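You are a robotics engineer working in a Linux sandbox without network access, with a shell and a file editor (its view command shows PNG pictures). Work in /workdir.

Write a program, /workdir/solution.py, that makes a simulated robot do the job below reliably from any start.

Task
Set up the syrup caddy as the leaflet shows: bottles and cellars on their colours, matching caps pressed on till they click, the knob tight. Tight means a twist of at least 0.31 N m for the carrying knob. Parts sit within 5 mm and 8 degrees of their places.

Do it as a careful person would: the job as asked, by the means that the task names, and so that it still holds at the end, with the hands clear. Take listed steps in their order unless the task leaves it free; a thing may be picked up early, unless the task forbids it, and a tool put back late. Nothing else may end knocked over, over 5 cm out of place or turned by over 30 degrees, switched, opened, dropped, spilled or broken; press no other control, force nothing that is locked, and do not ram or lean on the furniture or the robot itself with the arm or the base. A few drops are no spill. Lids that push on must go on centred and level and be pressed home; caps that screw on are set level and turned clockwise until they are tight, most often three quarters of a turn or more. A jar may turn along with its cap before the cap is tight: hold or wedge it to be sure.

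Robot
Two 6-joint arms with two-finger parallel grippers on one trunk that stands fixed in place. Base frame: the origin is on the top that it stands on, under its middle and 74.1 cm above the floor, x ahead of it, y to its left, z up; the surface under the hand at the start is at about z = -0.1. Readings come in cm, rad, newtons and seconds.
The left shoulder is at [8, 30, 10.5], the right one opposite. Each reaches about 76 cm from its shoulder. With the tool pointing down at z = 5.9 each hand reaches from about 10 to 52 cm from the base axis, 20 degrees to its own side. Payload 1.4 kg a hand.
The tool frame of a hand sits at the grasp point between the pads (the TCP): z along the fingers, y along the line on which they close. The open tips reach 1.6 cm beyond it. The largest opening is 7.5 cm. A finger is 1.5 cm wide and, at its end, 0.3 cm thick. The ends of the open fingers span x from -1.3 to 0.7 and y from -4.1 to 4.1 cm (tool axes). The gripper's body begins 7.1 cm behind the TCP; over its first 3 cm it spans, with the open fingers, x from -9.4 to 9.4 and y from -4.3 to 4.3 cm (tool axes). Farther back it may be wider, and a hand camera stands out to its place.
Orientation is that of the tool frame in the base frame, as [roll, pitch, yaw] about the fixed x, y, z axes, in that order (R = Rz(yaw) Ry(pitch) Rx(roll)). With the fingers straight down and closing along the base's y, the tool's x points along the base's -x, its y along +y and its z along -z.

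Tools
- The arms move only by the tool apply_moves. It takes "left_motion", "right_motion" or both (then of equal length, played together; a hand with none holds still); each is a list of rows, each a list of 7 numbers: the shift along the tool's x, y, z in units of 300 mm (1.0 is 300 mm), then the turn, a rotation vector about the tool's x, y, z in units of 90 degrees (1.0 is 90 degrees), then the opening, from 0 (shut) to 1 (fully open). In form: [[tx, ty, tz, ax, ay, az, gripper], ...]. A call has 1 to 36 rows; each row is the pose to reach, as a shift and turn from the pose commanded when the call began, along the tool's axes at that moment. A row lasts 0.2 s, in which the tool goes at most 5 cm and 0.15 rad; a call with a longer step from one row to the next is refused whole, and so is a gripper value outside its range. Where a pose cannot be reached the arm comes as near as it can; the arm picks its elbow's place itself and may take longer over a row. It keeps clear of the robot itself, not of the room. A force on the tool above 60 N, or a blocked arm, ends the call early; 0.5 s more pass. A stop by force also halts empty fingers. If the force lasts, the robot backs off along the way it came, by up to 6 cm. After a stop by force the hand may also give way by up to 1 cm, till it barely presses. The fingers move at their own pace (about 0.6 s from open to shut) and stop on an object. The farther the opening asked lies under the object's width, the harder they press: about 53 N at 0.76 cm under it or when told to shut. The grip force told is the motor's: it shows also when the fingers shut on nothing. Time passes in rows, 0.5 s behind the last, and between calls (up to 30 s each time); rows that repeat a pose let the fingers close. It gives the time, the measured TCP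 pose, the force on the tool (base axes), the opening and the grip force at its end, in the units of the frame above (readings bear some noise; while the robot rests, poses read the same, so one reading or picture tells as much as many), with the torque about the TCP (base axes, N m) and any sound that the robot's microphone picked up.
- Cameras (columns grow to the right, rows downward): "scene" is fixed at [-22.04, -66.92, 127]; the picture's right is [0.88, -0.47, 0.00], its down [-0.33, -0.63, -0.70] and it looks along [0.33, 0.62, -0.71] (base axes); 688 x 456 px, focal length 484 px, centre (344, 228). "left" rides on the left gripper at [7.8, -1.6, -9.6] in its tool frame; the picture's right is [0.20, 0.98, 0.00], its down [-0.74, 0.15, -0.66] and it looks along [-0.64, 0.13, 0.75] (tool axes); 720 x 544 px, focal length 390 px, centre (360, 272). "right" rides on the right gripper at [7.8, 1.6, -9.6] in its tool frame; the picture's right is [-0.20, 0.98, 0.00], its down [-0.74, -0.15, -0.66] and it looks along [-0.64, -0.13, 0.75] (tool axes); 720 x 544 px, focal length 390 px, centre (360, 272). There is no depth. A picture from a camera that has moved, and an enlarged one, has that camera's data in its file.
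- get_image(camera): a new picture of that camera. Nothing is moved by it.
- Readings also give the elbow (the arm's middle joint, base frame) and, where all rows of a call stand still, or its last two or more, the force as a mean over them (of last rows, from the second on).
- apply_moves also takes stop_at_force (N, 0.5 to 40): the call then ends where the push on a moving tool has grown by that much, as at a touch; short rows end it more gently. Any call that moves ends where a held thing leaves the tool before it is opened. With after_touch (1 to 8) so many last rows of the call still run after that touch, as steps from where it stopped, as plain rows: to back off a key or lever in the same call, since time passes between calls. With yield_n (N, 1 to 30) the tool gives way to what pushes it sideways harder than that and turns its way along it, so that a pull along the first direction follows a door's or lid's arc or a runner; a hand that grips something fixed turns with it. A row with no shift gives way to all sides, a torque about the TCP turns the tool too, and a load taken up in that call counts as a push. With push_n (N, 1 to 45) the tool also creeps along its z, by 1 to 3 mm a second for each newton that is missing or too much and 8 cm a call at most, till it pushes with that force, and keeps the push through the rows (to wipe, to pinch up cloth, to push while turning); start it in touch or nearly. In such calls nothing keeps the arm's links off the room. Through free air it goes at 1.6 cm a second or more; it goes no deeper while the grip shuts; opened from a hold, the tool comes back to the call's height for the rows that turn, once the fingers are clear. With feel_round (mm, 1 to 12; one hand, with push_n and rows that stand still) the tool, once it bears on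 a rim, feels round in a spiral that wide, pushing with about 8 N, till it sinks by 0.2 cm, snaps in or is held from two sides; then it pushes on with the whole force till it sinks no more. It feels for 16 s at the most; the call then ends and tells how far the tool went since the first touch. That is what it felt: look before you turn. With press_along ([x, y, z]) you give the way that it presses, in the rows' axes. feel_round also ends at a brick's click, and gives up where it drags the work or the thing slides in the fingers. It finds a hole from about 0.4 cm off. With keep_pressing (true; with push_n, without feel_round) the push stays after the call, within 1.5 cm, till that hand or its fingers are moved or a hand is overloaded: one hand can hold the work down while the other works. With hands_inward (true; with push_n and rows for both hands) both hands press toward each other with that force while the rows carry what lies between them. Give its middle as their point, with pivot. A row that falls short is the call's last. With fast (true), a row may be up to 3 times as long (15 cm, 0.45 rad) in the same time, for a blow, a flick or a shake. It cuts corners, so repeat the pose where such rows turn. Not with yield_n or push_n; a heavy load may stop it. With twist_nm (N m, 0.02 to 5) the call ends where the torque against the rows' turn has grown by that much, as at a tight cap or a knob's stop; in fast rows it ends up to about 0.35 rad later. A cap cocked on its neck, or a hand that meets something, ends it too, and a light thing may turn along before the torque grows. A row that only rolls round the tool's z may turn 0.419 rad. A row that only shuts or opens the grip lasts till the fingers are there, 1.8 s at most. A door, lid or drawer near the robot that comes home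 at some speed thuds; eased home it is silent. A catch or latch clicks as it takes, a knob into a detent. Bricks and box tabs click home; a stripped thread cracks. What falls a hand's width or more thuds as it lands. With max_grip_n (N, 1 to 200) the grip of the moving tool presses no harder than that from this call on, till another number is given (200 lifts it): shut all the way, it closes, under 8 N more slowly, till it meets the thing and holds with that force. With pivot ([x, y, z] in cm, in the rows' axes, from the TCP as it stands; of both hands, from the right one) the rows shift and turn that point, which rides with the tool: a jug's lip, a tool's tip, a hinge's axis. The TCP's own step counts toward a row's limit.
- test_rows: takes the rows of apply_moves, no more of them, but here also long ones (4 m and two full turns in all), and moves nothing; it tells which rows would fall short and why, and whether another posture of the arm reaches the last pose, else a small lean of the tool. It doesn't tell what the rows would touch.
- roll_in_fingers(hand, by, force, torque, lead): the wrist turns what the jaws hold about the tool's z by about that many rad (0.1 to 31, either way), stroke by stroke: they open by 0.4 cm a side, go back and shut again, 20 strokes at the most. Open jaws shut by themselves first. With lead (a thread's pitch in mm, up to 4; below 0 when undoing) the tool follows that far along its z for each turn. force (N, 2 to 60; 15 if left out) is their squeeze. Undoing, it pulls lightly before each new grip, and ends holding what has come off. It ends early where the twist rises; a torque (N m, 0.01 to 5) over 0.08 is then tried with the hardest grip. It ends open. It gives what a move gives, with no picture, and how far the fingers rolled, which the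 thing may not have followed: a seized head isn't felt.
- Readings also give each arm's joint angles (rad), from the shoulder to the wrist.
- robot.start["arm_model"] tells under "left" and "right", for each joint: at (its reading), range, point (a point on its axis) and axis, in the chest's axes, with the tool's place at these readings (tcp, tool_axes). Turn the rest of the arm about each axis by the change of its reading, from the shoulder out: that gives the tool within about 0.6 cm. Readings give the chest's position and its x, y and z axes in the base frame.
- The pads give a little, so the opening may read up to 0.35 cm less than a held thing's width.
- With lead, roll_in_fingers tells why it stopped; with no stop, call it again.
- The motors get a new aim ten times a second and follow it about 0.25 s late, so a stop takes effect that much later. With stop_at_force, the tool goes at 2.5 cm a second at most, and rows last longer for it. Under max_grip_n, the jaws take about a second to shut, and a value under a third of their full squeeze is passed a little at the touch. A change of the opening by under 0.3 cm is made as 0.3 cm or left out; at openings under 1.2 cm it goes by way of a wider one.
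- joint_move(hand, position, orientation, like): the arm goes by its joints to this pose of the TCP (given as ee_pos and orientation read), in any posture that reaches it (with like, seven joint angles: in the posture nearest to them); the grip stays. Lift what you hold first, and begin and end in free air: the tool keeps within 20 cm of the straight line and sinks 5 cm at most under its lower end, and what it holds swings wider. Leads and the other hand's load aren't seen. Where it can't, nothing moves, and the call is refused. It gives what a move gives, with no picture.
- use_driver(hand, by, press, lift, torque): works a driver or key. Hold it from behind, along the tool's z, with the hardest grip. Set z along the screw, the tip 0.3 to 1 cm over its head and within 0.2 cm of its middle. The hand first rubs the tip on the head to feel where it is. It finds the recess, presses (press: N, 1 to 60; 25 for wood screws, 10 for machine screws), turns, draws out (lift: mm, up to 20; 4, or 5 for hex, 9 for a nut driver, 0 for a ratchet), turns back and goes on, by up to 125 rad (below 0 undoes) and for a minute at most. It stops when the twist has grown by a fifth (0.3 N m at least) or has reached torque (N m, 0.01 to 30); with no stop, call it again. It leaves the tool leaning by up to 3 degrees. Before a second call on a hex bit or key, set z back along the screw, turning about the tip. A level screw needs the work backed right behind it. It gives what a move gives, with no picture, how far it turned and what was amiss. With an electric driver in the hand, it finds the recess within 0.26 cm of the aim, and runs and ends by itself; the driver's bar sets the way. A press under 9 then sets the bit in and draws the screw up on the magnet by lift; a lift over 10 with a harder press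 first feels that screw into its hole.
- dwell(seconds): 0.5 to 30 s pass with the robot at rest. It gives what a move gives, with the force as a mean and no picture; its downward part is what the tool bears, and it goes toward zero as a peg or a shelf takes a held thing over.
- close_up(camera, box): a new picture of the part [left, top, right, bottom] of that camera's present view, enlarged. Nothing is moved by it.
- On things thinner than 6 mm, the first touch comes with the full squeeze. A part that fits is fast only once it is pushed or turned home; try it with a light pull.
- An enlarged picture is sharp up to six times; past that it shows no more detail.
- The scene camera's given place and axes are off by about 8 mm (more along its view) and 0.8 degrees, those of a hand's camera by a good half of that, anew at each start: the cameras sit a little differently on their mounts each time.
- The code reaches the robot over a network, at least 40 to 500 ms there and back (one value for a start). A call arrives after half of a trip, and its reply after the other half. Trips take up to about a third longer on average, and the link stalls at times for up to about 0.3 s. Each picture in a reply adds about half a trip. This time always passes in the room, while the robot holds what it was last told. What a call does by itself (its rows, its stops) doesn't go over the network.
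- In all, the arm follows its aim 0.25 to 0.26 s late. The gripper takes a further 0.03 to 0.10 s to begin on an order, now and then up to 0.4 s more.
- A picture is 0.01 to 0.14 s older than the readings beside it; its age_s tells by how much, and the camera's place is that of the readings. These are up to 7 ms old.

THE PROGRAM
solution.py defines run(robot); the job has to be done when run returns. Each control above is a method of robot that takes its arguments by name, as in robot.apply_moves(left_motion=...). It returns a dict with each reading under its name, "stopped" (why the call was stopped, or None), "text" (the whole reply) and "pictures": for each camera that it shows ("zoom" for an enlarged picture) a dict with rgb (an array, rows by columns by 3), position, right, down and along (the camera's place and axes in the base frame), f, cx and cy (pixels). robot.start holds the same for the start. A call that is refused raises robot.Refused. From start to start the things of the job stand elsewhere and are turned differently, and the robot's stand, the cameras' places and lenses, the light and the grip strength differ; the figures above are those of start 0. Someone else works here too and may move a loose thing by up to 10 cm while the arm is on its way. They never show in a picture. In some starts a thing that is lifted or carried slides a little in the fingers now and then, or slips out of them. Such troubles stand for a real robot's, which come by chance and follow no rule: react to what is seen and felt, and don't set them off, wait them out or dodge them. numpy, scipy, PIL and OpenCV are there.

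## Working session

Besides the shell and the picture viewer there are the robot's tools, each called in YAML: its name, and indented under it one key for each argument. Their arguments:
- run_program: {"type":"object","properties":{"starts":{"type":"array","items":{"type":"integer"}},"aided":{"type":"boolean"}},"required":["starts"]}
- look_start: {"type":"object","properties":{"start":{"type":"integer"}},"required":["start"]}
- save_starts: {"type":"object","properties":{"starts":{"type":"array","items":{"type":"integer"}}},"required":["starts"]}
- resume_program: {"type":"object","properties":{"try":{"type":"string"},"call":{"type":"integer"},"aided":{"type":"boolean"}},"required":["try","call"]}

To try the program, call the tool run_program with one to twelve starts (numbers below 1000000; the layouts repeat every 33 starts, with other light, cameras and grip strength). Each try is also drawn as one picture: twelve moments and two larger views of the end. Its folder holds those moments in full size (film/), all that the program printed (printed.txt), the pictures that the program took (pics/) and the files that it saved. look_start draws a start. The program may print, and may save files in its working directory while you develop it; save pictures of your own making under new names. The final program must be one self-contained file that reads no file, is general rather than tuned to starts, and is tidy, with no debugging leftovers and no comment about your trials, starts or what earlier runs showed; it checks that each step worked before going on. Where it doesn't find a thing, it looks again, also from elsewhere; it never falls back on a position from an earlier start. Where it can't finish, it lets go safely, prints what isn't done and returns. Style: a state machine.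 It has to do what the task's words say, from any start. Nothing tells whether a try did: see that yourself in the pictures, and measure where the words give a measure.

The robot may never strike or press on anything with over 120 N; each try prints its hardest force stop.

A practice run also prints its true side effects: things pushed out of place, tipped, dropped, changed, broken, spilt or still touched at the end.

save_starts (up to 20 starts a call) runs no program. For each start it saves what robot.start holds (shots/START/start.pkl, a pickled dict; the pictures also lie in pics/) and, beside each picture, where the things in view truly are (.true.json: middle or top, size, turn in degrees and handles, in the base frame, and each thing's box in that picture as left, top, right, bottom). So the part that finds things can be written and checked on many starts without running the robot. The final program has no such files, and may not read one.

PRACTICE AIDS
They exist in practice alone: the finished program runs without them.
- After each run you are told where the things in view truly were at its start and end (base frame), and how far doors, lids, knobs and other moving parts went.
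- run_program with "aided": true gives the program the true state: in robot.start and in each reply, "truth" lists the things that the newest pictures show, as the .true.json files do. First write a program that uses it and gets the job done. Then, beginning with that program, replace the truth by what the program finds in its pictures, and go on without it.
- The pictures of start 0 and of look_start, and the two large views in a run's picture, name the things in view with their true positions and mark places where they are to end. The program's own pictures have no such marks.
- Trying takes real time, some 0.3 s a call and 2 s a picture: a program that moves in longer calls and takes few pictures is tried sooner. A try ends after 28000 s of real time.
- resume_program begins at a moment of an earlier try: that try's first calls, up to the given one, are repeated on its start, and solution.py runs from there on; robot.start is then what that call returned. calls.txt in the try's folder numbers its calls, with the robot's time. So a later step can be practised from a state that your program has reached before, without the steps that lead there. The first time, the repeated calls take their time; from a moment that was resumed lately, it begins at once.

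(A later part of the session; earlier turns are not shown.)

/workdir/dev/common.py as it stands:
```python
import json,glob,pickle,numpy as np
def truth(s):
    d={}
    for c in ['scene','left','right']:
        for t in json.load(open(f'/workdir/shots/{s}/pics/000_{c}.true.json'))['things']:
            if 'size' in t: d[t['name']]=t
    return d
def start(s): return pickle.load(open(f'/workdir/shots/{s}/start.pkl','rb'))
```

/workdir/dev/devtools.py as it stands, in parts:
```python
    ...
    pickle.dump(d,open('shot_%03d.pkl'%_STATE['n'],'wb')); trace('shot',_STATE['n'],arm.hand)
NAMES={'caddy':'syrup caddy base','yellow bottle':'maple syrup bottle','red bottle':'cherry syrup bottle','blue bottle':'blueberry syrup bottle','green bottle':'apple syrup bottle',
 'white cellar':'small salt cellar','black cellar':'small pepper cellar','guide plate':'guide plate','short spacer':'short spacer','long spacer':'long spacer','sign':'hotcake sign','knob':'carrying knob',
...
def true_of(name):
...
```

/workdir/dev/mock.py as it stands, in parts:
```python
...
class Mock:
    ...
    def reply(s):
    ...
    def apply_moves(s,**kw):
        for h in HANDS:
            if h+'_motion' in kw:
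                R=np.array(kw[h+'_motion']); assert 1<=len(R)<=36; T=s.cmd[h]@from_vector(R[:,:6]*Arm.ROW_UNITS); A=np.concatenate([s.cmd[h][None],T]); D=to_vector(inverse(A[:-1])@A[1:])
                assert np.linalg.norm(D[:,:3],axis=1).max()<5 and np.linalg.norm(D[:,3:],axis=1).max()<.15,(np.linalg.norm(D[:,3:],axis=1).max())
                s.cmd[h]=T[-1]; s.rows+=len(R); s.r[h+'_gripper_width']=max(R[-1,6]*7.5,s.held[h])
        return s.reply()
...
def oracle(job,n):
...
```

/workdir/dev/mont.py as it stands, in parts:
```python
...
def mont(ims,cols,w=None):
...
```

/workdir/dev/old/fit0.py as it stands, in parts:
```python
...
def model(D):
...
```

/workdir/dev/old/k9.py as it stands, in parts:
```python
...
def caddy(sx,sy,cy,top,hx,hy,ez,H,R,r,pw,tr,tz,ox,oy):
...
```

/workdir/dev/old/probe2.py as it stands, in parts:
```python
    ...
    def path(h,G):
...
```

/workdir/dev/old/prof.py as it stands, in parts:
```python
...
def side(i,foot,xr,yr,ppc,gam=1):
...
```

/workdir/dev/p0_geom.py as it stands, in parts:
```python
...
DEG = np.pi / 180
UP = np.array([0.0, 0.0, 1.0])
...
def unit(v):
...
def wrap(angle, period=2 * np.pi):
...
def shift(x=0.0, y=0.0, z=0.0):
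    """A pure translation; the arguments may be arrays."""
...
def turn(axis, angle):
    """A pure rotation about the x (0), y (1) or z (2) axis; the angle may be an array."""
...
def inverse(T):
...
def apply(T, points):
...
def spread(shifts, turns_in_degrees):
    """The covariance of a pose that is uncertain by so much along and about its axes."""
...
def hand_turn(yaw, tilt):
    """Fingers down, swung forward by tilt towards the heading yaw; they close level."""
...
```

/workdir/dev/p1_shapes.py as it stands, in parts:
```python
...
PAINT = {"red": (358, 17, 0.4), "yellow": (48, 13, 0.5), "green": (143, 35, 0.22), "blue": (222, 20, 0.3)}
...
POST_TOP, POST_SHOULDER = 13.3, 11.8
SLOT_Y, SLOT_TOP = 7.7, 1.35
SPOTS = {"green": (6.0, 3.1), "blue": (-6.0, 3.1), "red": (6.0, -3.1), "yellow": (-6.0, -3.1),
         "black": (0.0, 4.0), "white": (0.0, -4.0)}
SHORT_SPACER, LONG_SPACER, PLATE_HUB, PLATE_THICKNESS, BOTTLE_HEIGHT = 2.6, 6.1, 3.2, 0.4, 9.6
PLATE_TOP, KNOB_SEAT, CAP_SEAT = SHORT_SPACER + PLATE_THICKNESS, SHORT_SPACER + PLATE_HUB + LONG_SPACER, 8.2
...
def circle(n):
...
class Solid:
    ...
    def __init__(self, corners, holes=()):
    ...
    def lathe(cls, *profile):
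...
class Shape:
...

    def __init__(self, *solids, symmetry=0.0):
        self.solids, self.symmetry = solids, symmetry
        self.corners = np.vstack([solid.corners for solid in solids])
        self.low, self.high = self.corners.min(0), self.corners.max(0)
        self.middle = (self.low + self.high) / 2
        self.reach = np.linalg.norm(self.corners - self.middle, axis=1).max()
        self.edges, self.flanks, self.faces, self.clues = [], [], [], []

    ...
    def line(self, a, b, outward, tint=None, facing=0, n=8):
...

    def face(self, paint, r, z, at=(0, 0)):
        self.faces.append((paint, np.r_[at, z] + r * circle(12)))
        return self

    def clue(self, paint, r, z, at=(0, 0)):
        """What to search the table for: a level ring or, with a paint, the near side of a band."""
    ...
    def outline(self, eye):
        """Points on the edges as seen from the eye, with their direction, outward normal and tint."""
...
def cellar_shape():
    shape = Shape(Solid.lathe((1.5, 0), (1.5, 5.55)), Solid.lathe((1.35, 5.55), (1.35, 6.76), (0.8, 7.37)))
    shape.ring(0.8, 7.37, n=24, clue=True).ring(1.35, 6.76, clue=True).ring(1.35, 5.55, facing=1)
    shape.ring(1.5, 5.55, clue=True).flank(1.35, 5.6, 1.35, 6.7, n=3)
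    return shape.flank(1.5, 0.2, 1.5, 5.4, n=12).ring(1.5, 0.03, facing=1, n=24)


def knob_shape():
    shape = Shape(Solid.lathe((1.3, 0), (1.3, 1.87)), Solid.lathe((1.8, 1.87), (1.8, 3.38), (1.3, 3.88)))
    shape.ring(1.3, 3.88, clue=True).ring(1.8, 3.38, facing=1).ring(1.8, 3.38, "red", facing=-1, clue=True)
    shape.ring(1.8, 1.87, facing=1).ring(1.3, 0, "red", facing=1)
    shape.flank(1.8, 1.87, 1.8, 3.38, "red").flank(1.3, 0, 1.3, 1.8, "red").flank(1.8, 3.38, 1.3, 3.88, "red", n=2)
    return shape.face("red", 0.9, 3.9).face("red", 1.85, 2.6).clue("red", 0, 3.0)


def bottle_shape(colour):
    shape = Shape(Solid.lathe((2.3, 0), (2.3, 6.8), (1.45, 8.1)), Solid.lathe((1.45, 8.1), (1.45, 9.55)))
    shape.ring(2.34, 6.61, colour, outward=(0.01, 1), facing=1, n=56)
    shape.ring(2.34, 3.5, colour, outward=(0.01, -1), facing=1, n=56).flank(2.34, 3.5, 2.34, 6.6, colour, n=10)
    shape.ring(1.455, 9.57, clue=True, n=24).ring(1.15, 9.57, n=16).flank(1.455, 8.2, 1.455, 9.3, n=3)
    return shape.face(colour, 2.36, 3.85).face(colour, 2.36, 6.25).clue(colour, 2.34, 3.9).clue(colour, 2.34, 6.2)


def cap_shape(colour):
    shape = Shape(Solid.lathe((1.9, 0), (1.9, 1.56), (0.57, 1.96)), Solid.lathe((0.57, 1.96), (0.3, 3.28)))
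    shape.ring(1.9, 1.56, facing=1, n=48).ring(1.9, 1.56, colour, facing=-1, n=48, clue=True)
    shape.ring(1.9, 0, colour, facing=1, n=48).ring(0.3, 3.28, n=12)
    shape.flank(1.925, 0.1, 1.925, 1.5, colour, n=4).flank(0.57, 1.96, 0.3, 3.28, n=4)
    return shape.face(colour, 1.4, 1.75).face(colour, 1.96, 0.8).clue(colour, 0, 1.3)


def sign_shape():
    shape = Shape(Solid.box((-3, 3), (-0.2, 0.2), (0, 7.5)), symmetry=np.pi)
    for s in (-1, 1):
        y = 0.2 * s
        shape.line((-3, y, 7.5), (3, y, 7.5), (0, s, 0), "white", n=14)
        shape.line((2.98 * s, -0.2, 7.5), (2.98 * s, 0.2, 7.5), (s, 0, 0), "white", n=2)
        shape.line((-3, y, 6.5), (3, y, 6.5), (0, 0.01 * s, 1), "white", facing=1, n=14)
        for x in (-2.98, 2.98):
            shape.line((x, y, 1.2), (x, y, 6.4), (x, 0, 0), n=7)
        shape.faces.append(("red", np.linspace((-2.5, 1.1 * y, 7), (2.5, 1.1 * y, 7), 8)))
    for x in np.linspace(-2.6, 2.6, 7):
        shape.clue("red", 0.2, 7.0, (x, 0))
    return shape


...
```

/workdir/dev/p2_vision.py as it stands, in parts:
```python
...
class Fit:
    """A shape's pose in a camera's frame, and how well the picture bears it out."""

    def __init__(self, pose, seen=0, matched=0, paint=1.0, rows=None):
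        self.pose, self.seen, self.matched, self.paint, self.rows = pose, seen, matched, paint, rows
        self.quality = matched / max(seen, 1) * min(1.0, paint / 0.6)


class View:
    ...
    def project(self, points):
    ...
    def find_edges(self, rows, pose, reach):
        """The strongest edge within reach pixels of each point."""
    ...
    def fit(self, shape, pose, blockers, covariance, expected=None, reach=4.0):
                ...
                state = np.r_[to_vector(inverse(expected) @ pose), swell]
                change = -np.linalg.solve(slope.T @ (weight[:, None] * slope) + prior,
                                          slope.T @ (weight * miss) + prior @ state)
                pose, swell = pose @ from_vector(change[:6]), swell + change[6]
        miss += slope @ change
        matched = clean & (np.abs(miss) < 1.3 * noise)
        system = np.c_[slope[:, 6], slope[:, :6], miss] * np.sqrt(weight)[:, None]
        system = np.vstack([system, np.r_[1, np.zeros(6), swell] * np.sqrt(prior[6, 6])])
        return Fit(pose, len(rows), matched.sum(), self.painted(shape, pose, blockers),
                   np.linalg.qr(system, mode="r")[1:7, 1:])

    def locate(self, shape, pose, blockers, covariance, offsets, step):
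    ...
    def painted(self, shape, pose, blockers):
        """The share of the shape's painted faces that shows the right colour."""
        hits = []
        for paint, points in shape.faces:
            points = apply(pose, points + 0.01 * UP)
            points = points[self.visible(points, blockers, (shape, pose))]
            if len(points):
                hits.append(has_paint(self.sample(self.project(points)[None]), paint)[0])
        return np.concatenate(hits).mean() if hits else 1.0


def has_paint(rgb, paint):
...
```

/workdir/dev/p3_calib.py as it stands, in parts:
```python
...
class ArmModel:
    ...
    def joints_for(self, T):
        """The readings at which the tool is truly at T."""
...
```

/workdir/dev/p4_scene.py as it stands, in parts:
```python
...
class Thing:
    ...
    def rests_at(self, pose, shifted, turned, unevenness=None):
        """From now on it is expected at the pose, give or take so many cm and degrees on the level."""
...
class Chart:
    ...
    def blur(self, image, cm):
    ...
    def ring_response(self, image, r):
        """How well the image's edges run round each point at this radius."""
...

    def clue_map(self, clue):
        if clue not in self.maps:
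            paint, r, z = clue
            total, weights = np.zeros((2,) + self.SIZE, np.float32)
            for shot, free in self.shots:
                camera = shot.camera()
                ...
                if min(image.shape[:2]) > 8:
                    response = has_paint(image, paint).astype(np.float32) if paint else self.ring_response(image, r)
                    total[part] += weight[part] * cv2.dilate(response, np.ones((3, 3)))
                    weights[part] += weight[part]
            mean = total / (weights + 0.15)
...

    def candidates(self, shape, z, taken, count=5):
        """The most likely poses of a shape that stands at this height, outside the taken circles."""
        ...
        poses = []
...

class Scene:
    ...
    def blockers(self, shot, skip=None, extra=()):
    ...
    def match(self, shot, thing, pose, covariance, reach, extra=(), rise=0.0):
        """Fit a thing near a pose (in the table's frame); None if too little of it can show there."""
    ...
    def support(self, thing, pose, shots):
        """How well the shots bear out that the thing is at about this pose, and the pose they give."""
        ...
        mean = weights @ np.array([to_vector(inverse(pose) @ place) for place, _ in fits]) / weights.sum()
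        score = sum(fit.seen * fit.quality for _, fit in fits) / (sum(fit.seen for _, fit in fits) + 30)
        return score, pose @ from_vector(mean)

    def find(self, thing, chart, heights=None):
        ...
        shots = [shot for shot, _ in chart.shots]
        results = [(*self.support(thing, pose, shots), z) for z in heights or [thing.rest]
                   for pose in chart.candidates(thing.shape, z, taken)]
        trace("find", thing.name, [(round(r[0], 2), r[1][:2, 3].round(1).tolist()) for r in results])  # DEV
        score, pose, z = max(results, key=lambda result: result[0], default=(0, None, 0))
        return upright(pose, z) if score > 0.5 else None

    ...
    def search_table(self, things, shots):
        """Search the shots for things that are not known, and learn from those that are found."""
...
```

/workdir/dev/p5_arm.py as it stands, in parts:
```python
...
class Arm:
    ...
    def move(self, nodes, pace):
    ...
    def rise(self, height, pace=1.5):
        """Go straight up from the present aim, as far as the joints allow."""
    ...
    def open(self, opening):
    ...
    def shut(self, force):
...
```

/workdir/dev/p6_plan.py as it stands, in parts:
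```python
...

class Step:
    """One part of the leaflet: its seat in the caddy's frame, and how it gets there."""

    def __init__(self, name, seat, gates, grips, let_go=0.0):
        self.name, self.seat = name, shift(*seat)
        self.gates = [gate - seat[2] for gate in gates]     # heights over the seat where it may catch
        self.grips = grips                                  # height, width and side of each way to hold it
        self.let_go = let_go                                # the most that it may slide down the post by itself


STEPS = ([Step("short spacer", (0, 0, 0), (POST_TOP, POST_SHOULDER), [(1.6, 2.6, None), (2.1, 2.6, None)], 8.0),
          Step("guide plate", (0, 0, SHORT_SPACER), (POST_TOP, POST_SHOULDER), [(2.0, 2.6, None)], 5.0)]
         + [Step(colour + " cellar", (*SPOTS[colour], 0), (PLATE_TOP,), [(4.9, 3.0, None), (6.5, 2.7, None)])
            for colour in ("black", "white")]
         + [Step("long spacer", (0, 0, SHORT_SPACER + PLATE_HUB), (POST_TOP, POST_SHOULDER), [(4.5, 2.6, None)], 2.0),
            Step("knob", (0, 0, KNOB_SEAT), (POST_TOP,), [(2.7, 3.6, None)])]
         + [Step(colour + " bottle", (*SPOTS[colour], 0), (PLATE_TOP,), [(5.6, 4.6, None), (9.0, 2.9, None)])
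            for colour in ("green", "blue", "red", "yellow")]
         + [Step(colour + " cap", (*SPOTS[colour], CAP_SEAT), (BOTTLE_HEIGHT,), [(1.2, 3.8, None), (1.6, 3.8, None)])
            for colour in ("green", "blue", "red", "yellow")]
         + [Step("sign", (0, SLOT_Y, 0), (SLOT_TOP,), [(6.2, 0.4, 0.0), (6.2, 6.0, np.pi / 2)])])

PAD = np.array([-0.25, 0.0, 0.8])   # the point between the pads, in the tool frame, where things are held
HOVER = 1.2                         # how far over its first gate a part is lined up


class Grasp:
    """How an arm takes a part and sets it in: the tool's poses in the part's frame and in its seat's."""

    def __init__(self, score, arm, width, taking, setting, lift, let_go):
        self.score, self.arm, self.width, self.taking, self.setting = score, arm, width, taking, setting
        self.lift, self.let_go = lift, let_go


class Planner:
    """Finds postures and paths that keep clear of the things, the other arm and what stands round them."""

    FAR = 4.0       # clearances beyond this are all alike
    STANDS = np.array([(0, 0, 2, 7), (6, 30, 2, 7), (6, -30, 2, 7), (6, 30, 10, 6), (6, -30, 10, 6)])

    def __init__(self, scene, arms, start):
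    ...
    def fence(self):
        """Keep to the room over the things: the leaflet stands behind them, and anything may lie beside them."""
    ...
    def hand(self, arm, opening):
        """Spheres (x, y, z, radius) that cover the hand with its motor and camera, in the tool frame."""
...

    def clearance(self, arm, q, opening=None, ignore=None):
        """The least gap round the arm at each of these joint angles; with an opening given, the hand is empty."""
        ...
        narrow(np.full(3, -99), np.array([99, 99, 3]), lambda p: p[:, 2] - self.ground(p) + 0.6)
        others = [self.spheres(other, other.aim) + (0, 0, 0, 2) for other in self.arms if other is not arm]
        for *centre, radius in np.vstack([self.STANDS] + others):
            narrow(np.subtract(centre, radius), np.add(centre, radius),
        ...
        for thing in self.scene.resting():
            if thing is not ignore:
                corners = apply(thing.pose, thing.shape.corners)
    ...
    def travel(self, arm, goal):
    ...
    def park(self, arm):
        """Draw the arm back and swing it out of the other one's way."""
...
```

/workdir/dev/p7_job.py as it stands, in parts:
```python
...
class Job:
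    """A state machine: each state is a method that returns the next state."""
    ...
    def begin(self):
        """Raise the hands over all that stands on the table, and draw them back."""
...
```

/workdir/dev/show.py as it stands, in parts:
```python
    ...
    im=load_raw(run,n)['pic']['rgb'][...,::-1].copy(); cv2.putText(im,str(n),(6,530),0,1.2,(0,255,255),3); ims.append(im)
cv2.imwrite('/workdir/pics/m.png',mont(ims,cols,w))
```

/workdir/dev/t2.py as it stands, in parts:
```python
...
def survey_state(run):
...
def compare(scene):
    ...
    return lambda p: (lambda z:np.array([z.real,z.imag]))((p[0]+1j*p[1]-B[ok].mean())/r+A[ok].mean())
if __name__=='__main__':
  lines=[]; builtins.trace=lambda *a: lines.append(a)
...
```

```bash
cd /workdir/dev; cat > t3.py <<'EOF'
from t2 import *
from mont import mont
builtins.trace=lambda *a:None
ims=[]
def crop(shot,thing,fit,scene,txt,size=200):
    uv=shot.view.project(apply(fit.pose,thing.shape.corners)); c=(uv.min(0)+uv.max(0))/2; r=(uv.max(0)-uv.min(0)).max()/2+8; k=size/(2*r)
    im=cv2.warpAffine(shot.view.rgb[...,::-1].copy(),np.array([[k,0,size/2-k*c[0]],[0,k,size/2-k*c[1]]]),(size,size),flags=cv2.INTER_CUBIC)
    rows=shot.view.outline(thing.shape,fit.pose,scene.blockers(shot,thing))
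    if len(rows):
        e,ac,cl=shot.view.find_edges(rows,fit.pose,2); p=shot.view.project(apply(fit.pose,rows[:,:3])); ok=cl&(abs(((p-e)*ac).sum(1))<.8)
        for u,o in zip((p-c)*k+size/2,ok): cv2.circle(im,tuple(np.round(u*16).astype(int)),14,(255,255,0) if o else (255,0,255),-1,cv2.LINE_AA,4)
    cv2.putText(im,txt,(2,12),0,.42,(0,0,0),3); cv2.putText(im,txt,(2,12),0,.42,(0,255,255),1); return im
if __name__=='__main__':
  for arg in sys.argv[1:]:
    run,names=arg.split('='); job=survey_state(run); sc=job.scene
    f='/tmp/o/marks_%s.pkl'%run
    sc.search_table([t for t in sc.things.values() if not t.mark and t.name in('guide plate','knob','yellow cap','red cap','yellow bottle','long spacer')],job.shots); to=compare(sc)
    for n,t in sc.things.items():
        if not t.mark: p=true_of(n); t.rests_at(shift(*to(p),t.rest)@turn(2,p[3]*DEG),.3,2)
    for n in names.split(','):
        t=sc.things[n]; row=[]
        for s in job.shots:
            fit=sc.match(s,t,t.pose,spread((.5,.5,.2),(.7,.7,3)),.6)
            if fit: row.append(crop(s,t,fit,sc,'%d n%d m%.2f p%.2f'%(s.n,fit.seen,fit.matched/fit.seen,fit.paint)))
        ims+=(row+[np.zeros((200,200,3),np.uint8)]*8)[:8]
  cv2.imwrite('/workdir/pics/m.png',mont(ims,8))
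EOF
cd /tmp/o; python /workdir/dev/t3.py "12:5=red bottle,blue cap,white cellar,sign" "12:8=green bottle,sign"
```

```text
   missing ['green cap', 'blue cap', 'red bottle', 'green bottle', 'blue bottle', 'sign', 'short spacer', 'black cellar', 'white cellar'] wrong [] median err 0.04
   missing ['green cap', 'blue cap', 'red bottle', 'green bottle', 'blue bottle', 'sign', 'short spacer', 'black cellar', 'white cellar'] wrong [] median err 0.06
```

View /workdir/pics/m.png

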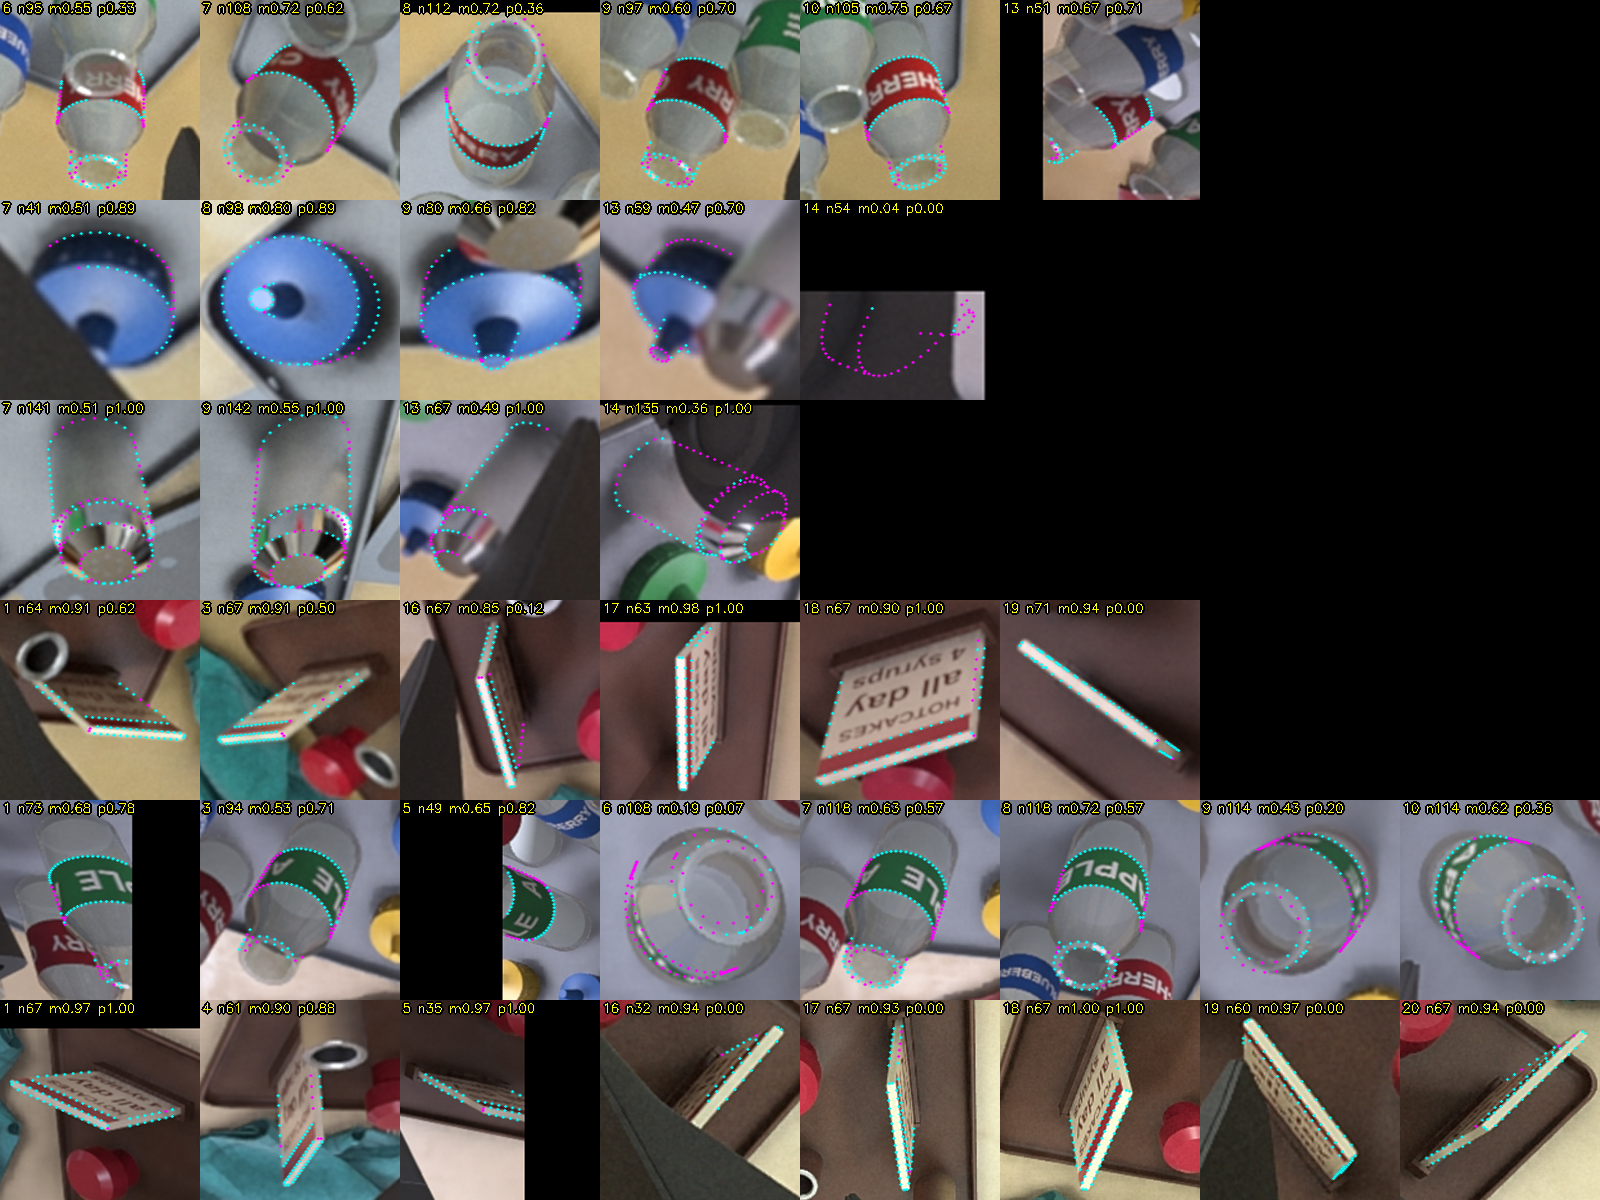

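```bash
cd /workdir/dev; cat > ed.py <<'EOF'
import os
def sub(p,*pairs):
    p=os.path.join('/workdir/dev',p); s=open(p).read()
    for a,b in zip(pairs[::2],pairs[1::2]):
        assert s.count(a)==1,(s.count(a),a)
        s=s.replace(a,b)
    open(p,'w').write(s)
def between(p,a,b,new):
    p=os.path.join('/workdir/dev',p); s=open(p).read(); i=s.index(a); j=s.index(b,i) if b else len(s)
    open(p,'w').write(s[:i]+new+s[j:])
EOF
python - <<'EOF'
from ed import *
sub('p1_shapes.py',
'''    def __init__(self, *solids, symmetry=0.0):
        self.solids, self.symmetry = solids, symmetry
''','''    def __init__(self, *solids, symmetry=0.0, crisp=1.0):
        self.solids = solids
        self.symmetry = symmetry    # the turn after which it looks the same again; 0 if it is round
        self.crisp = crisp          # the share of its edges that shows at best
''',
'''    def face(self, paint, r, z, at=(0, 0)):
        self.faces.append((paint, np.r_[at, z] + r * circle(12)))
''','''    def face(self, paint, r, z, at=(0, 0), side=False):
        self.faces.append((paint, np.r_[at, z] + r * circle(16), circle(16) if side else UP))
''',
'Solid.lathe((1.35, 5.55), (1.35, 6.76), (0.8, 7.37)))','Solid.lathe((1.35, 5.55), (1.35, 6.76), (0.8, 7.37)), crisp=0.8)',
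'.face("red", 1.85, 2.6)','.face("red", 1.85, 2.6, side=True)',
'Solid.lathe((1.45, 8.1), (1.45, 9.55)))','Solid.lathe((1.45, 8.1), (1.45, 9.55)), crisp=0.9)',
'colour, n=10)','colour, n=4)',
'''    return shape.face(colour, 2.36, 3.85).face(colour, 2.36, 6.25).clue(colour, 2.34, 3.9).clue(colour, 2.34, 6.2)
''','''    for z in (3.85, 6.25):
        shape.face(colour, 2.36, z, side=True).clue(colour, 2.34, z)
    return shape
''',
'.face(colour, 1.96, 0.8)','.face(colour, 1.96, 0.8, side=True)',
'(2.5, 1.1 * y, 7), 8)))','(2.5, 1.1 * y, 7), 8), np.array([0, s, 0])))',
'shape.clue("red", 0.2, 7.0, (x, 0))','shape.clue("white", 0.01, 7.5, (x, 0))')
sub('p2_vision.py',
'''    def __init__(self, pose, seen=0, matched=0, paint=1.0, rows=None):
        self.pose, self.seen, self.matched, self.paint, self.rows = pose, seen, matched, paint, rows
        self.quality = matched / max(seen, 1) * min(1.0, paint / 0.6)
''','''    def __init__(self, pose, seen=0, quality=0.0, rows=None):
        self.pose, self.seen, self.quality = pose, seen, quality
        self.rows = rows    # its evidence: six weighted equations for a small change of the pose
''',
'''        return Fit(pose, len(rows), matched.sum(), self.painted(shape, pose, blockers),
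                   np.linalg.qr(system, mode="r")[1:7, 1:])
''','''        quality = matched.mean() / shape.crisp * min(1.0, self.painted(shape, pose, blockers) / 0.5)
        return Fit(pose, len(rows), quality, np.linalg.qr(system, mode="r")[1:7, 1:])
''',
'''        hits = []
        for paint, points in shape.faces:
            points = apply(pose, points + 0.01 * UP)
''','''        hits = []
        for paint, points, normals in shape.faces:
            points = apply(pose, points[(unit(inverse(pose)[:3, 3] - points) * normals).sum(1) > 0.33] + 0.01 * UP)
''',
'hits.append(has_paint','hits.extend(has_paint','np.concatenate(hits).mean() if hits else 1.0','np.mean(hits) if len(hits) > 4 else 1.0')
sub('p4_scene.py',
'''    def clue_map(self, clue):''','''    def response(self, image, paint, r):
        if paint in PAINT:
            return has_paint(image, paint).astype(np.float32)
        if paint:
            grey = image.mean(-1)
            return np.clip(3 * (grey - self.blur(grey, 0.6)) / (grey + 30), 0, 1)
        return self.ring_response(image, r)

    def clue_map(self, clue):''',
'''                    response = has_paint(image, paint).astype(np.float32) if paint else self.ring_response(image, r)
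                    total[part] += weight[part] * cv2.dilate(response, np.ones((3, 3)))
''','''                    total[part] += weight[part] * cv2.dilate(self.response(image, paint, r), np.ones((3, 3)))
''',
'''        score = sum(fit.seen * fit.quality for _, fit in fits) / (sum(fit.seen for _, fit in fits) + 30)
''','''        score = weights.sum() / (sum(fit.seen * fit.quality ** 2 for _, fit in fits) + 10)
''',
'taken, count=5)','taken, count=8)',
'''        results = [(*self.support(thing, pose, shots), z) for z in heights or [thing.rest]
                   for pose in chart.candidates(thing.shape, z, taken)]
''','''        results = [(0.0, None, 0.0)]
        for z in heights or [thing.rest]:
            for pose in chart.candidates(thing.shape, z, taken):
                if results[-1][0] < 0.72:
                    results.append((*self.support(thing, pose, shots), z))
''',
'for r in results])  # DEV','for r in results[1:]])  # DEV',
'result[0], default=(0, None, 0))','result[0])','if score > 0.5 else','if score > self.GOOD else')
EOF
cd /tmp/o; (python /workdir/dev/t2.py 11 12:0 12:5 12:6 > a.txt &  python /workdir/dev/t2.py 12:8 12:17 12:36 12:47 > b.txt; wait); cat a.txt b.txt
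```

```text
11 29s guipla:0.87 redcap:0.88 yelcap:0.81 grecap:0.73 blucap:0.76 redbot:0.87 yelbot:0.89 grebot:0.79 blubot:0.89 kno:0.87 sig:0.88 shospa:0.79 lonspa:0.76 blacel:0.87 whicel:0.85 [array([ 82., 117.], dtype=float32)]
   missing [] wrong [] median err 0.07
12:0 32s guipla:0.87 redcap:0.88 yelcap:0.91 grecap:0.70/0.46 blucap:0.76 redbot:0.80 yelbot:0.90 grebot:0.80 blubot:0.83 kno:0.84 sig:0.91 shospa:0.77 lonspa:0.80 blacel:0.85 whicel:0.85 [array([ 39., 117.], dtype=float32)]
   missing [] wrong [] median err 0.10
12:5 37s guipla:0.87 redcap:0.74 yelcap:0.77 grecap:0.64/0.50 blucap:0.59/0.40 redbot:0.72/0.19 yelbot:0.83 grebot:0.74 blubot:0.81 kno:0.74 sig:0.89 shospa:0.74 lonspa:0.70/0.44 blacel:0.79 whicel:0.27/0.27 [array([], dtype=float64)]
   missing ['black cellar', 'white cellar'] wrong [] median err 0.08
12:6 33s guipla:0.83 redcap:0.83 yelcap:0.79 grecap:0.81 blucap:0.69/0.60 redbot:0.78 yelbot:0.89 grebot:0.80 blubot:0.84 kno:0.80 sig:0.86 shospa:0.84 lonspa:0.80 blacel:0.89 whicel:0.84 [array([ 74., 116.], dtype=float32)]
   missing [] wrong [] median err 0.11
12:8 29s guipla:0.87 redcap:0.77 yelcap:0.88 grecap:0.79 blucap:0.83 redbot:0.83 yelbot:0.87 grebot:0.74 blubot:0.81 kno:0.84 sig:0.93 shospa:0.80 lonspa:0.80 blacel:0.76 whicel:0.79 [array([ 70., 126.], dtype=float32)]
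   missing [] wrong [] median err 0.08
12:17 31s guipla:0.89 redcap:0.85 yelcap:0.86 grecap:0.80 blucap:0.79 redbot:0.80 yelbot:0.90 grebot:0.84 blubot:0.84 kno:0.88 sig:0.90 shospa:0.84 lonspa:0.83 blacel:0.81 whicel:0.86 [array([ 68., 131.], dtype=float32)]
   missing [] wrong [] median err 0.11
12:36 31s guipla:0.88 redcap:0.86 yelcap:0.88 grecap:0.80 blucap:0.82 redbot:0.73 yelbot:0.85 grebot:0.76 blubot:0.82 kno:0.91 sig:0.90 shospa:0.71/0.26 lonspa:0.78 blacel:0.80 whicel:0.82/0.09 [array([ 63., 144.], dtype=float32)]
   missing [] wrong [] median err 0.08
12:47 29s guipla:0.87 redcap:0.88 yelcap:0.83 grecap:0.80 blucap:0.81 redbot:0.82 yelbot:0.88 grebot:0.78 blubot:0.86 kno:0.76 sig:0.88 shospa:0.82 lonspa:0.80 blacel:0.81/0.24 whicel:0.87/0.24 [array([ 76., 114.], dtype=float32)]
   missing [] wrong [] median err 0.09
```

```bash
cd /workdir/dev; python - <<'EOF'
from ed import *
between('p6_plan.py','class Step:','class Planner:','''class Step:
    """One part of the leaflet: its seat in the caddy's frame, and how it gets there."""

    def __init__(self, name, seat, gates, grips, slide=0.0, stroke=0):
        self.name, self.seat = name, shift(*seat)
        self.gates = [gate - seat[2] for gate in gates]     # heights over the seat where it may catch
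        self.grips = grips      # height and width of each way to hold it, and the side if that matters
        self.slide = slide      # how far it may slide down the post by itself
        self.stroke = stroke    # degrees that the hand must be able to turn it on its seat


POST_GATES = (POST_TOP, POST_SHOULDER)
SYRUPS = ("green", "blue", "red", "yellow")
STEPS = ([Step("short spacer", (0, 0, 0), POST_GATES, [(1.6, 2.6), (2.1, 2.6)], slide=7.0),
          Step("guide plate", (0, 0, SHORT_SPACER), POST_GATES, [(2.0, 2.6)], slide=4.0)]
         + [Step(colour + " cellar", (*SPOTS[colour], 0), [PLATE_TOP], [(4.9, 3.0), (6.6, 2.7)])
            for colour in ("black", "white")]
         + [Step("long spacer", (0, 0, SHORT_SPACER + PLATE_HUB), POST_GATES, [(4.5, 2.6)], slide=2.0),
            Step("knob", (0, 0, KNOB_SEAT), [POST_TOP], [(2.7, 3.6)], stroke=60)]
         + [Step(colour + " bottle", (*SPOTS[colour], 0), [PLATE_TOP], [(5.6, 4.6), (9.1, 2.9)]) for colour in SYRUPS]
         + [Step(colour + " cap", (*SPOTS[colour], CAP_SEAT), [BOTTLE_HEIGHT], [(1.2, 3.8), (1.6, 3.8)])
            for colour in SYRUPS]
         + [Step("sign", (0, SLOT_Y, 0), [SLOT_TOP], [(6.2, 0.4, 0), (6.2, 6.0, 90)])])

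PAD = np.array([-0.25, 0.0, 0.8])   # the point between the pads, in the tool frame, where things are held
HOVER = 1.0                         # how far over its first gate a part is lined up
SLACK = 1.5                         # how much wider than a part the fingers open


def grip_pose(height, yaw, tilt):
    """The tool in the frame of an upright thing that it holds at this height."""
    return shift(z=height) @ hand_turn(yaw, tilt) @ shift(*-PAD)


class Grasp:
    """How an arm takes a part and sets it in: the tool's poses in the part's frame and in its seat's."""

    def __init__(self, score, arm, width, taking, setting, clear, slide):
        self.score, self.arm, self.width, self.taking, self.setting = score, arm, width, taking, setting
        self.clear = clear      # the rise that takes the open fingers clear of the part
        self.slide = slide      # the height over the seat at which the fingers have to let go


''')
sub('p6_plan.py','opening=None, ignore=None)','opening=None, ignore=())',
"for other in self.arms if other is not arm]","for other in self.arms\n                  if other is not arm and other not in ignore]",
"if thing is not ignore:","if thing not in ignore:")
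open('p6_plan.py','a').write('''
    def rate(self, arm, poses, heights, opening, thing):
        """How well the open hand can stand at each height over each pose."""
        q = arm.model.joints_for(shift(z=heights) @ poses[..., None, :, :])
        room = arm.model.room(q)
        gaps, usable = np.full(room.shape, -9.0), room.min(-1) > 0.02
        if usable.any():
            gaps[usable] = self.clearance(arm, q[usable], opening, [thing, *self.arms])
        return (np.interp(gaps, (-9, 0.2, 0.3, 0.7, 1.5), (-99, -10, -2, -0.4, 0)) + 3 * np.minimum(room - 0.12, 0)
                - 0.3 * np.abs(q[..., 4]) - 0.04 * np.abs(q[..., 5]))

    def grasps(self, step, thing):
        """The workable ways to take a thing and set it on its seat, the best first."""
        seat, found = self.scene.caddy.pose @ step.seat, []
        tilts = np.arange(-8, 50, 4) * DEG
        for arm, (rank, (height, width, *side)) in itertools.product(self.arms, enumerate(step.grips)):
            if rank and max([grasp.score for grasp in found], default=-9) > -0.6:
                continue
            yaws = (side[0] + np.array([0, 180]) if side else np.arange(0, 360, 7.5)) * DEG
            grips = grip_pose(height, yaws, tilts[:, None])
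            clear = thing.shape.high[2] - height + 2.0
            heights = np.linspace(0, step.gates[0] + HOVER, int(step.gates[0] / 1.5) + 3)
            taking = self.rate(arm, thing.pose @ grips, np.linspace(0, clear, 4), width + SLACK, thing).min(-1)
            if taking.max() < -5:
                continue
            setting = self.rate(arm, seat @ grips, heights, width + SLACK, thing)
            setting = np.minimum.accumulate(setting[..., ::-1], -1)[..., ::-1] - 0.08 * heights
            setting = setting[..., heights <= step.slide]
            slides, setting = heights[setting.argmax(-1)], setting.max(-1)
            setting = np.min([np.roll(setting, k, 1) for k in range(int(step.stroke / 7.5) + 1)], 0)
            scores = taking[:, :, None] + setting[:, None, :] - np.abs(tilts - 10 * DEG)[:, None, None]
            if thing.shape.symmetry:
                scores -= 99 * (np.abs(wrap(yaws[:, None] - yaws, thing.shape.symmetry)) > 0.01)
            t, a, b = np.unravel_index(scores.argmax(), scores.shape)
            found.append(Grasp(scores[t, a, b] - 0.6 * rank, arm, width, grips[t, a], grips[t, b], clear, slides[t, b]))
            found[-1].note = (arm.hand, rank, round(found[-1].score, 2), 'tilt', round(tilts[t] / DEG), 'take %.2f set %.2f slide %.1f' % (taking[t, a], setting[t, b], slides[t, b]))  # DEV
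        return sorted((grasp for grasp in found if grasp.score > -6), key=lambda grasp: -grasp.score)
''')
EOF
cat > t4.py <<'EOF'
from mock import *
import sys
for n in map(int,sys.argv[1:]):
    r=Mock(n); j=Job(r); j.begin(); oracle(j,n); P=j.planner; P.fence(); out=[]; t0=time.time(); tr=0
    for st in STEPS:
        t=j.scene.things[st.name]; seat=j.scene.caddy.pose@st.seat; tag=''.join(w[:2] for w in st.name.split())
        if t.mark:
            g=P.grasps(st,t)
            if not g: out.append(tag+':NONE')
            else:
                g=g[0]; a=g.arm; s='%s:%s%s%d/%.1f'%(tag,a.hand[0].upper(),"'"*g.note[1],g.note[4],-g.score)+('s%.0f'%g.slide if g.slide else '')
                t1=time.time()
                try:
                    P.park([b for b in j.arms if b is not a][0]); a.opening=g.width+SLACK; r.r[a.hand+'_gripper_width']=a.opening; a.reply=r.reply()
                    T=t.pose@g.taking; P.travel(a,a.line(T,g.clear,0)[0]); a.move(a.line(T,g.clear,0),1); r.held[a.hand]=g.width; a.shut(20); a.load,a.load_pose,t.mark=t,inverse(g.taking),None
                    a.rise(4); T=seat@g.setting; L=a.line(T,st.gates[0]+HOVER,g.slide); k=r.rows; P.travel(a,L[0]); s+='r%d'%(r.rows-k); a.move(L,1)
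                    r.held[a.hand]=0; a.open(g.width+SLACK); a.rise(max(g.clear,st.gates[0]-g.slide if st.slide else 0))
                except Trouble as e: s+='!!%s'%(a.load is not None); a.load=None; r.held[a.hand]=0; a.rise(10)
                tr+=time.time()-t1; out.append(s)
        t.rests_at(seat,.1,1); t.placed=True
    print(n,'%.0fs/%.0fs'%(time.time()-t0,tr),' '.join(out),flush=True)
EOF
cd /tmp/o; (python /workdir/dev/t4.py 0 1 2 3 4 5 6 7 8 9 > a.txt &  python /workdir/dev/t4.py 10 11 12 13 14 15 16 17 18 19 > b.txt; wait); cat a.txt b.txt
```

```text
Still running in the background as job /tmp/bash_jobs.1000/2951111a3cdc (pid 1678).
```

```bash
cd /tmp/o; cat a.txt b.txt; top -b -n1 | head -12
```

```text
0 54s/10s gupl:R12/0.6s4r14 blce:L'16/0.8r26 whce:L8/0.4r20 kn:R16/0.3r21 grbo:L0/0.6r18 blbo:L8/0.3r25 rebo:L4/0.5r18 yebo:L8/0.2r23 grca:L'8/1.3r26 blca:L8/0.6r12 reca:L8/0.5r11 yeca:L8/0.5r21 si:R8/0.5r34
1 55s/10s shsp:L12/1.2s6r10 gupl:R16/0.5s4r17 losp:R20/0.3r13 grbo:L-4/0.5r31 blbo:L4/0.3r49 rebo:L4/0.4r22 yebo:L8/0.3r35 grca:L8/0.5r11 blca:L8/0.6r13 reca:L8/0.6r14 yeca:L'0/1.4r27 si:R16/0.7r26
2 55s/9s shsp:L12/1.4s6r11 gupl:R20/0.8s3r21 blce:L0/0.5r17 whce:L8/0.4r21 kn:L16/0.4r12 grbo:L12/0.4r14 blbo:L4/0.3r24 rebo:L4/0.4r19 yebo:L8/0.3r26 grca:L8/0.5r11 blca:L8/0.5r12 reca:L8/0.6r13 yeca:L8/0.6r35
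3 58s/7s shsp:R'28/2.1s6r17 gupl:R12/0.6s3r17 blce:L0/0.5r22 whce:L8/0.4r13 losp:R20/0.4r10 grbo:L32/0.5r13 blbo:L8/0.3r22 rebo:L0/0.5r20 yebo:L12/0.3r15 grca:L8/0.5r15 blca:L12/0.6r17 reca:L8/0.6r10 yeca:L16/0.7r16
4 83s/9s shsp:R'8/1.7s6r20 gupl:R12/0.5s4r20 blce:R4/0.5r27 whce:L0/0.7r18 losp:R12/0.2r13 kn:R12/0.4r14 grbo:R32/0.6r18 blbo:R36/1.2r20 rebo:L32/0.6r16 yebo:L-8/0.6r34 grca:R12/0.5r15 reca:R8/0.6r13 yeca:L24/1.0r14 si:R8/0.4r18
5 75s/13s shsp:R20/1.2s6r17 gupl:L12/0.5s4r19 blce:L8/0.4r20 whce:L-4/0.7r10 losp:L16/0.4r13 kn:R24/0.7r17 grbo:L12/0.5r30 blbo:L8/0.2r19 rebo:L'12/0.7!!True yebo:L8/0.3r12 grca:L8/0.6r32 blca:L'8/1.2r32 reca:L'16/1.4r20 yeca:L8/0.6r16 si:R8/0.5r21
6 45s/9s shsp:L20/1.1s6r13 gupl:R36/0.9s3r17 blce:L0/0.6r26 whce:L8/0.4r16 losp:L48/1.5r20 kn:R32/1.0r16 grbo:L32/0.5r15 blbo:L8/0.2r23 rebo:L4/0.5r16 yebo:L12/0.3r17 grca:L8/0.5r16 blca:L-4/1.2r48 reca:L8/0.7r17 yeca:L16/0.7r20 si:R8/0.4r18
7 83s/14s gupl:R12/0.5s4r21 blce:R8/0.5r27 whce:L'16/0.7r12 losp:R12/0.2r14 kn:R12/0.1r19 grbo:L12/0.4r30 blbo:L-8/0.8r17 rebo:L32/0.7!!True yebo:L32/0.7r16 grca:R8/0.5r16 blca:R8/0.5r12 reca:R8/0.6r17 yeca:L12/0.7r15 si:R8/0.4r27
8 62s/17s shsp:L24/1.1s6r12 gupl:R32/1.0s3r17 blce:L0/0.5r19 whce:L8/0.4r20 losp:L20/0.4r13 kn:R32/0.8r14 grbo:L8/0.3r11 blbo:L0/0.3r47 rebo:L'16/0.8r17 yebo:L8/0.3r24 grca:L8/0.5r10 blca:L8/0.5r12 reca:L'12/1.3r19 yeca:L8/0.6!!True si:R32/1.5r21
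10 69s/8s shsp:L'16/2.4s6r13 gupl:R16/0.6s4r23 blce:L8/0.5r18 whce:L0/0.6r14 losp:L16/0.2r10 kn:R16/0.4r23 grbo:L12/0.5r27 blbo:L8/0.2r19 rebo:L32/0.6r19 yebo:L8/0.3r16 grca:L8/0.6r21 blca:L8/0.5r13 reca:L12/0.7r15 yeca:L8/0.7r13 si:R8/0.4r17
11 62s/9s shsp:R20/1.0s6r14 gupl:R20/0.7s3r15 blce:L8/0.4r11 whce:L4/0.5r30 losp:L20/0.3r14 kn:L16/0.2r11 grbo:L8/0.2r19 blbo:L-4/0.4r31 rebo:L-4/0.6r26 yebo:L32/0.5r16 grca:L8/0.5r14 blca:L8/0.6r10 reca:L8/0.8r35 yeca:L'8/1.2r35 si:R16/0.6r18
12 72s/16s shsp:R'16/1.9s6r11 gupl:R16/0.7s3r18 blce:L8/0.4r19 whce:L0/0.5r29 losp:L20/0.3r12 kn:R20/0.5r15 grbo:L8/0.2r22 blbo:L-4/0.7r20 rebo:L-4/0.7!!True yebo:L32/0.5r14 grca:L8/0.5r14 blca:L8/0.6r12 reca:L8/0.6r19 yeca:L12/0.6r14 si:R12/0.5r17
13 73s/9s shsp:R'16/1.7s6r11 gupl:R12/0.6s3r14 blce:L8/0.4r15 whce:L0/0.6r31 losp:R16/0.4r14 grbo:L12/0.3r20 blbo:L-4/0.8r14 rebo:L-8/0.8r24 yebo:L32/0.6r14 grca:L16/0.6r17 blca:L8/0.6r10 reca:L12/0.7r17 yeca:L12/0.7r11 si:R8/0.5r18
14 45s/6s gupl:R20/0.7s3r13 blce:L0/0.6r25 whce:L'28/2.5r14 losp:R28/0.4r12 kn:R24/0.7r16 grbo:L32/0.4r15 blbo:L40/1.1r22 rebo:L'24/1.0r18 yebo:R'48/1.6r20 grca:L8/0.5r11 blca:R40/1.1r17 reca:L'20/1.5r10 yeca:NONE si:R8/0.5r17
15 56s/11s shsp:L20/1.1s6r12 gupl:R24/0.7s3r14 blce:L4/0.5r22 whce:L4/0.5r22 losp:R28/0.5r13 kn:R28/0.7r15 grbo:L12/0.4r19 blbo:L4/0.5r23 rebo:L4/0.5!!True yebo:L32/0.5r11 grca:L16/0.6r13 blca:L8/0.6r10 reca:L8/0.6r21 yeca:L12/0.7r12 si:NONE
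16 50s/11s gupl:R20/0.7s4r17 blce:L0/0.5r21 whce:L8/0.4r25 losp:R24/0.4r16 kn:R20/0.4r22 grbo:L-4/0.3r15 blbo:L4/0.3r22 rebo:L4/0.4r28 yebo:L8/0.3r28 grca:L8/0.5r12 blca:L8/0.5r12 reca:L8/0.6r14 yeca:L0/1.0r42 si:R20/0.8r22
17 63s/11s shsp:L12/0.9s6r11 gupl:R16/0.5s4r17 blce:L8/0.4r10 whce:L0/0.6r33 losp:L16/0.3r13 kn:R20/0.3r16 grbo:L12/0.4r22 blbo:L8/0.3r28 rebo:L4/0.5!!True yebo:L32/0.6r13 grca:L8/0.5r16 blca:L8/0.5r11 reca:L-4/1.0r32 yeca:L12/0.7r21 si:R8/0.4r16
18 65s/8s shsp:R8/0.9s6r19 gupl:R12/0.6s4r15 blce:R8/0.4r14 whce:R8/0.5r18 losp:R12/0.3r16 grbo:R-8/0.7r46 blbo:R'16/0.7r11 rebo:R'28/1.3r32 yebo:L32/0.5r18 grca:R8/0.5r17 blca:R8/0.5r11 reca:R4/0.9r20 yeca:R8/0.6r12 si:R8/0.4r38
top - 07:33:49 up 28 min,  0 users,  load average: 3.31, 3.15, 2.17
Tasks: 85 total, 4 running, 81 sleep, 0 d-sleep, 0 stopped, 0 zombie
%Cpu(s): 74.5 us,  2.1 sy,  0.0 ni,  0.0 id,  0.0 wa,  0.0 hi,  0.0 si, 23.4 st 
MiB Mem :   3984.7 total,   3166.6 free,    700.9 used,    338.3 buff/cache     
MiB Swap:      0.0 total,      0.0 free,      0.0 used.   3283.9 avail Mem 

  PID USER      PR  NI    VIRT    RES    SHR S  %CPU  %MEM     TIME+ COMMAND
 1684 agent     20   0  622388 260680  50804 R  82.4   6.4   8:25.22 python3.13
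 1683 agent     20   0  588300 227360  50844 R  78.1   5.6   8:19.11 python3.13
  709 root      20   0   20932  15296   5556 S   4.3   0.4   0:05.59 python3.13
    1 root      10 -10   65496  13372  10140 S   0.0   0.3   0:06.36 process_a+
    2 root      20   0       0      0      0 S   0.0   0.0   0:00.00 kthreadd
```

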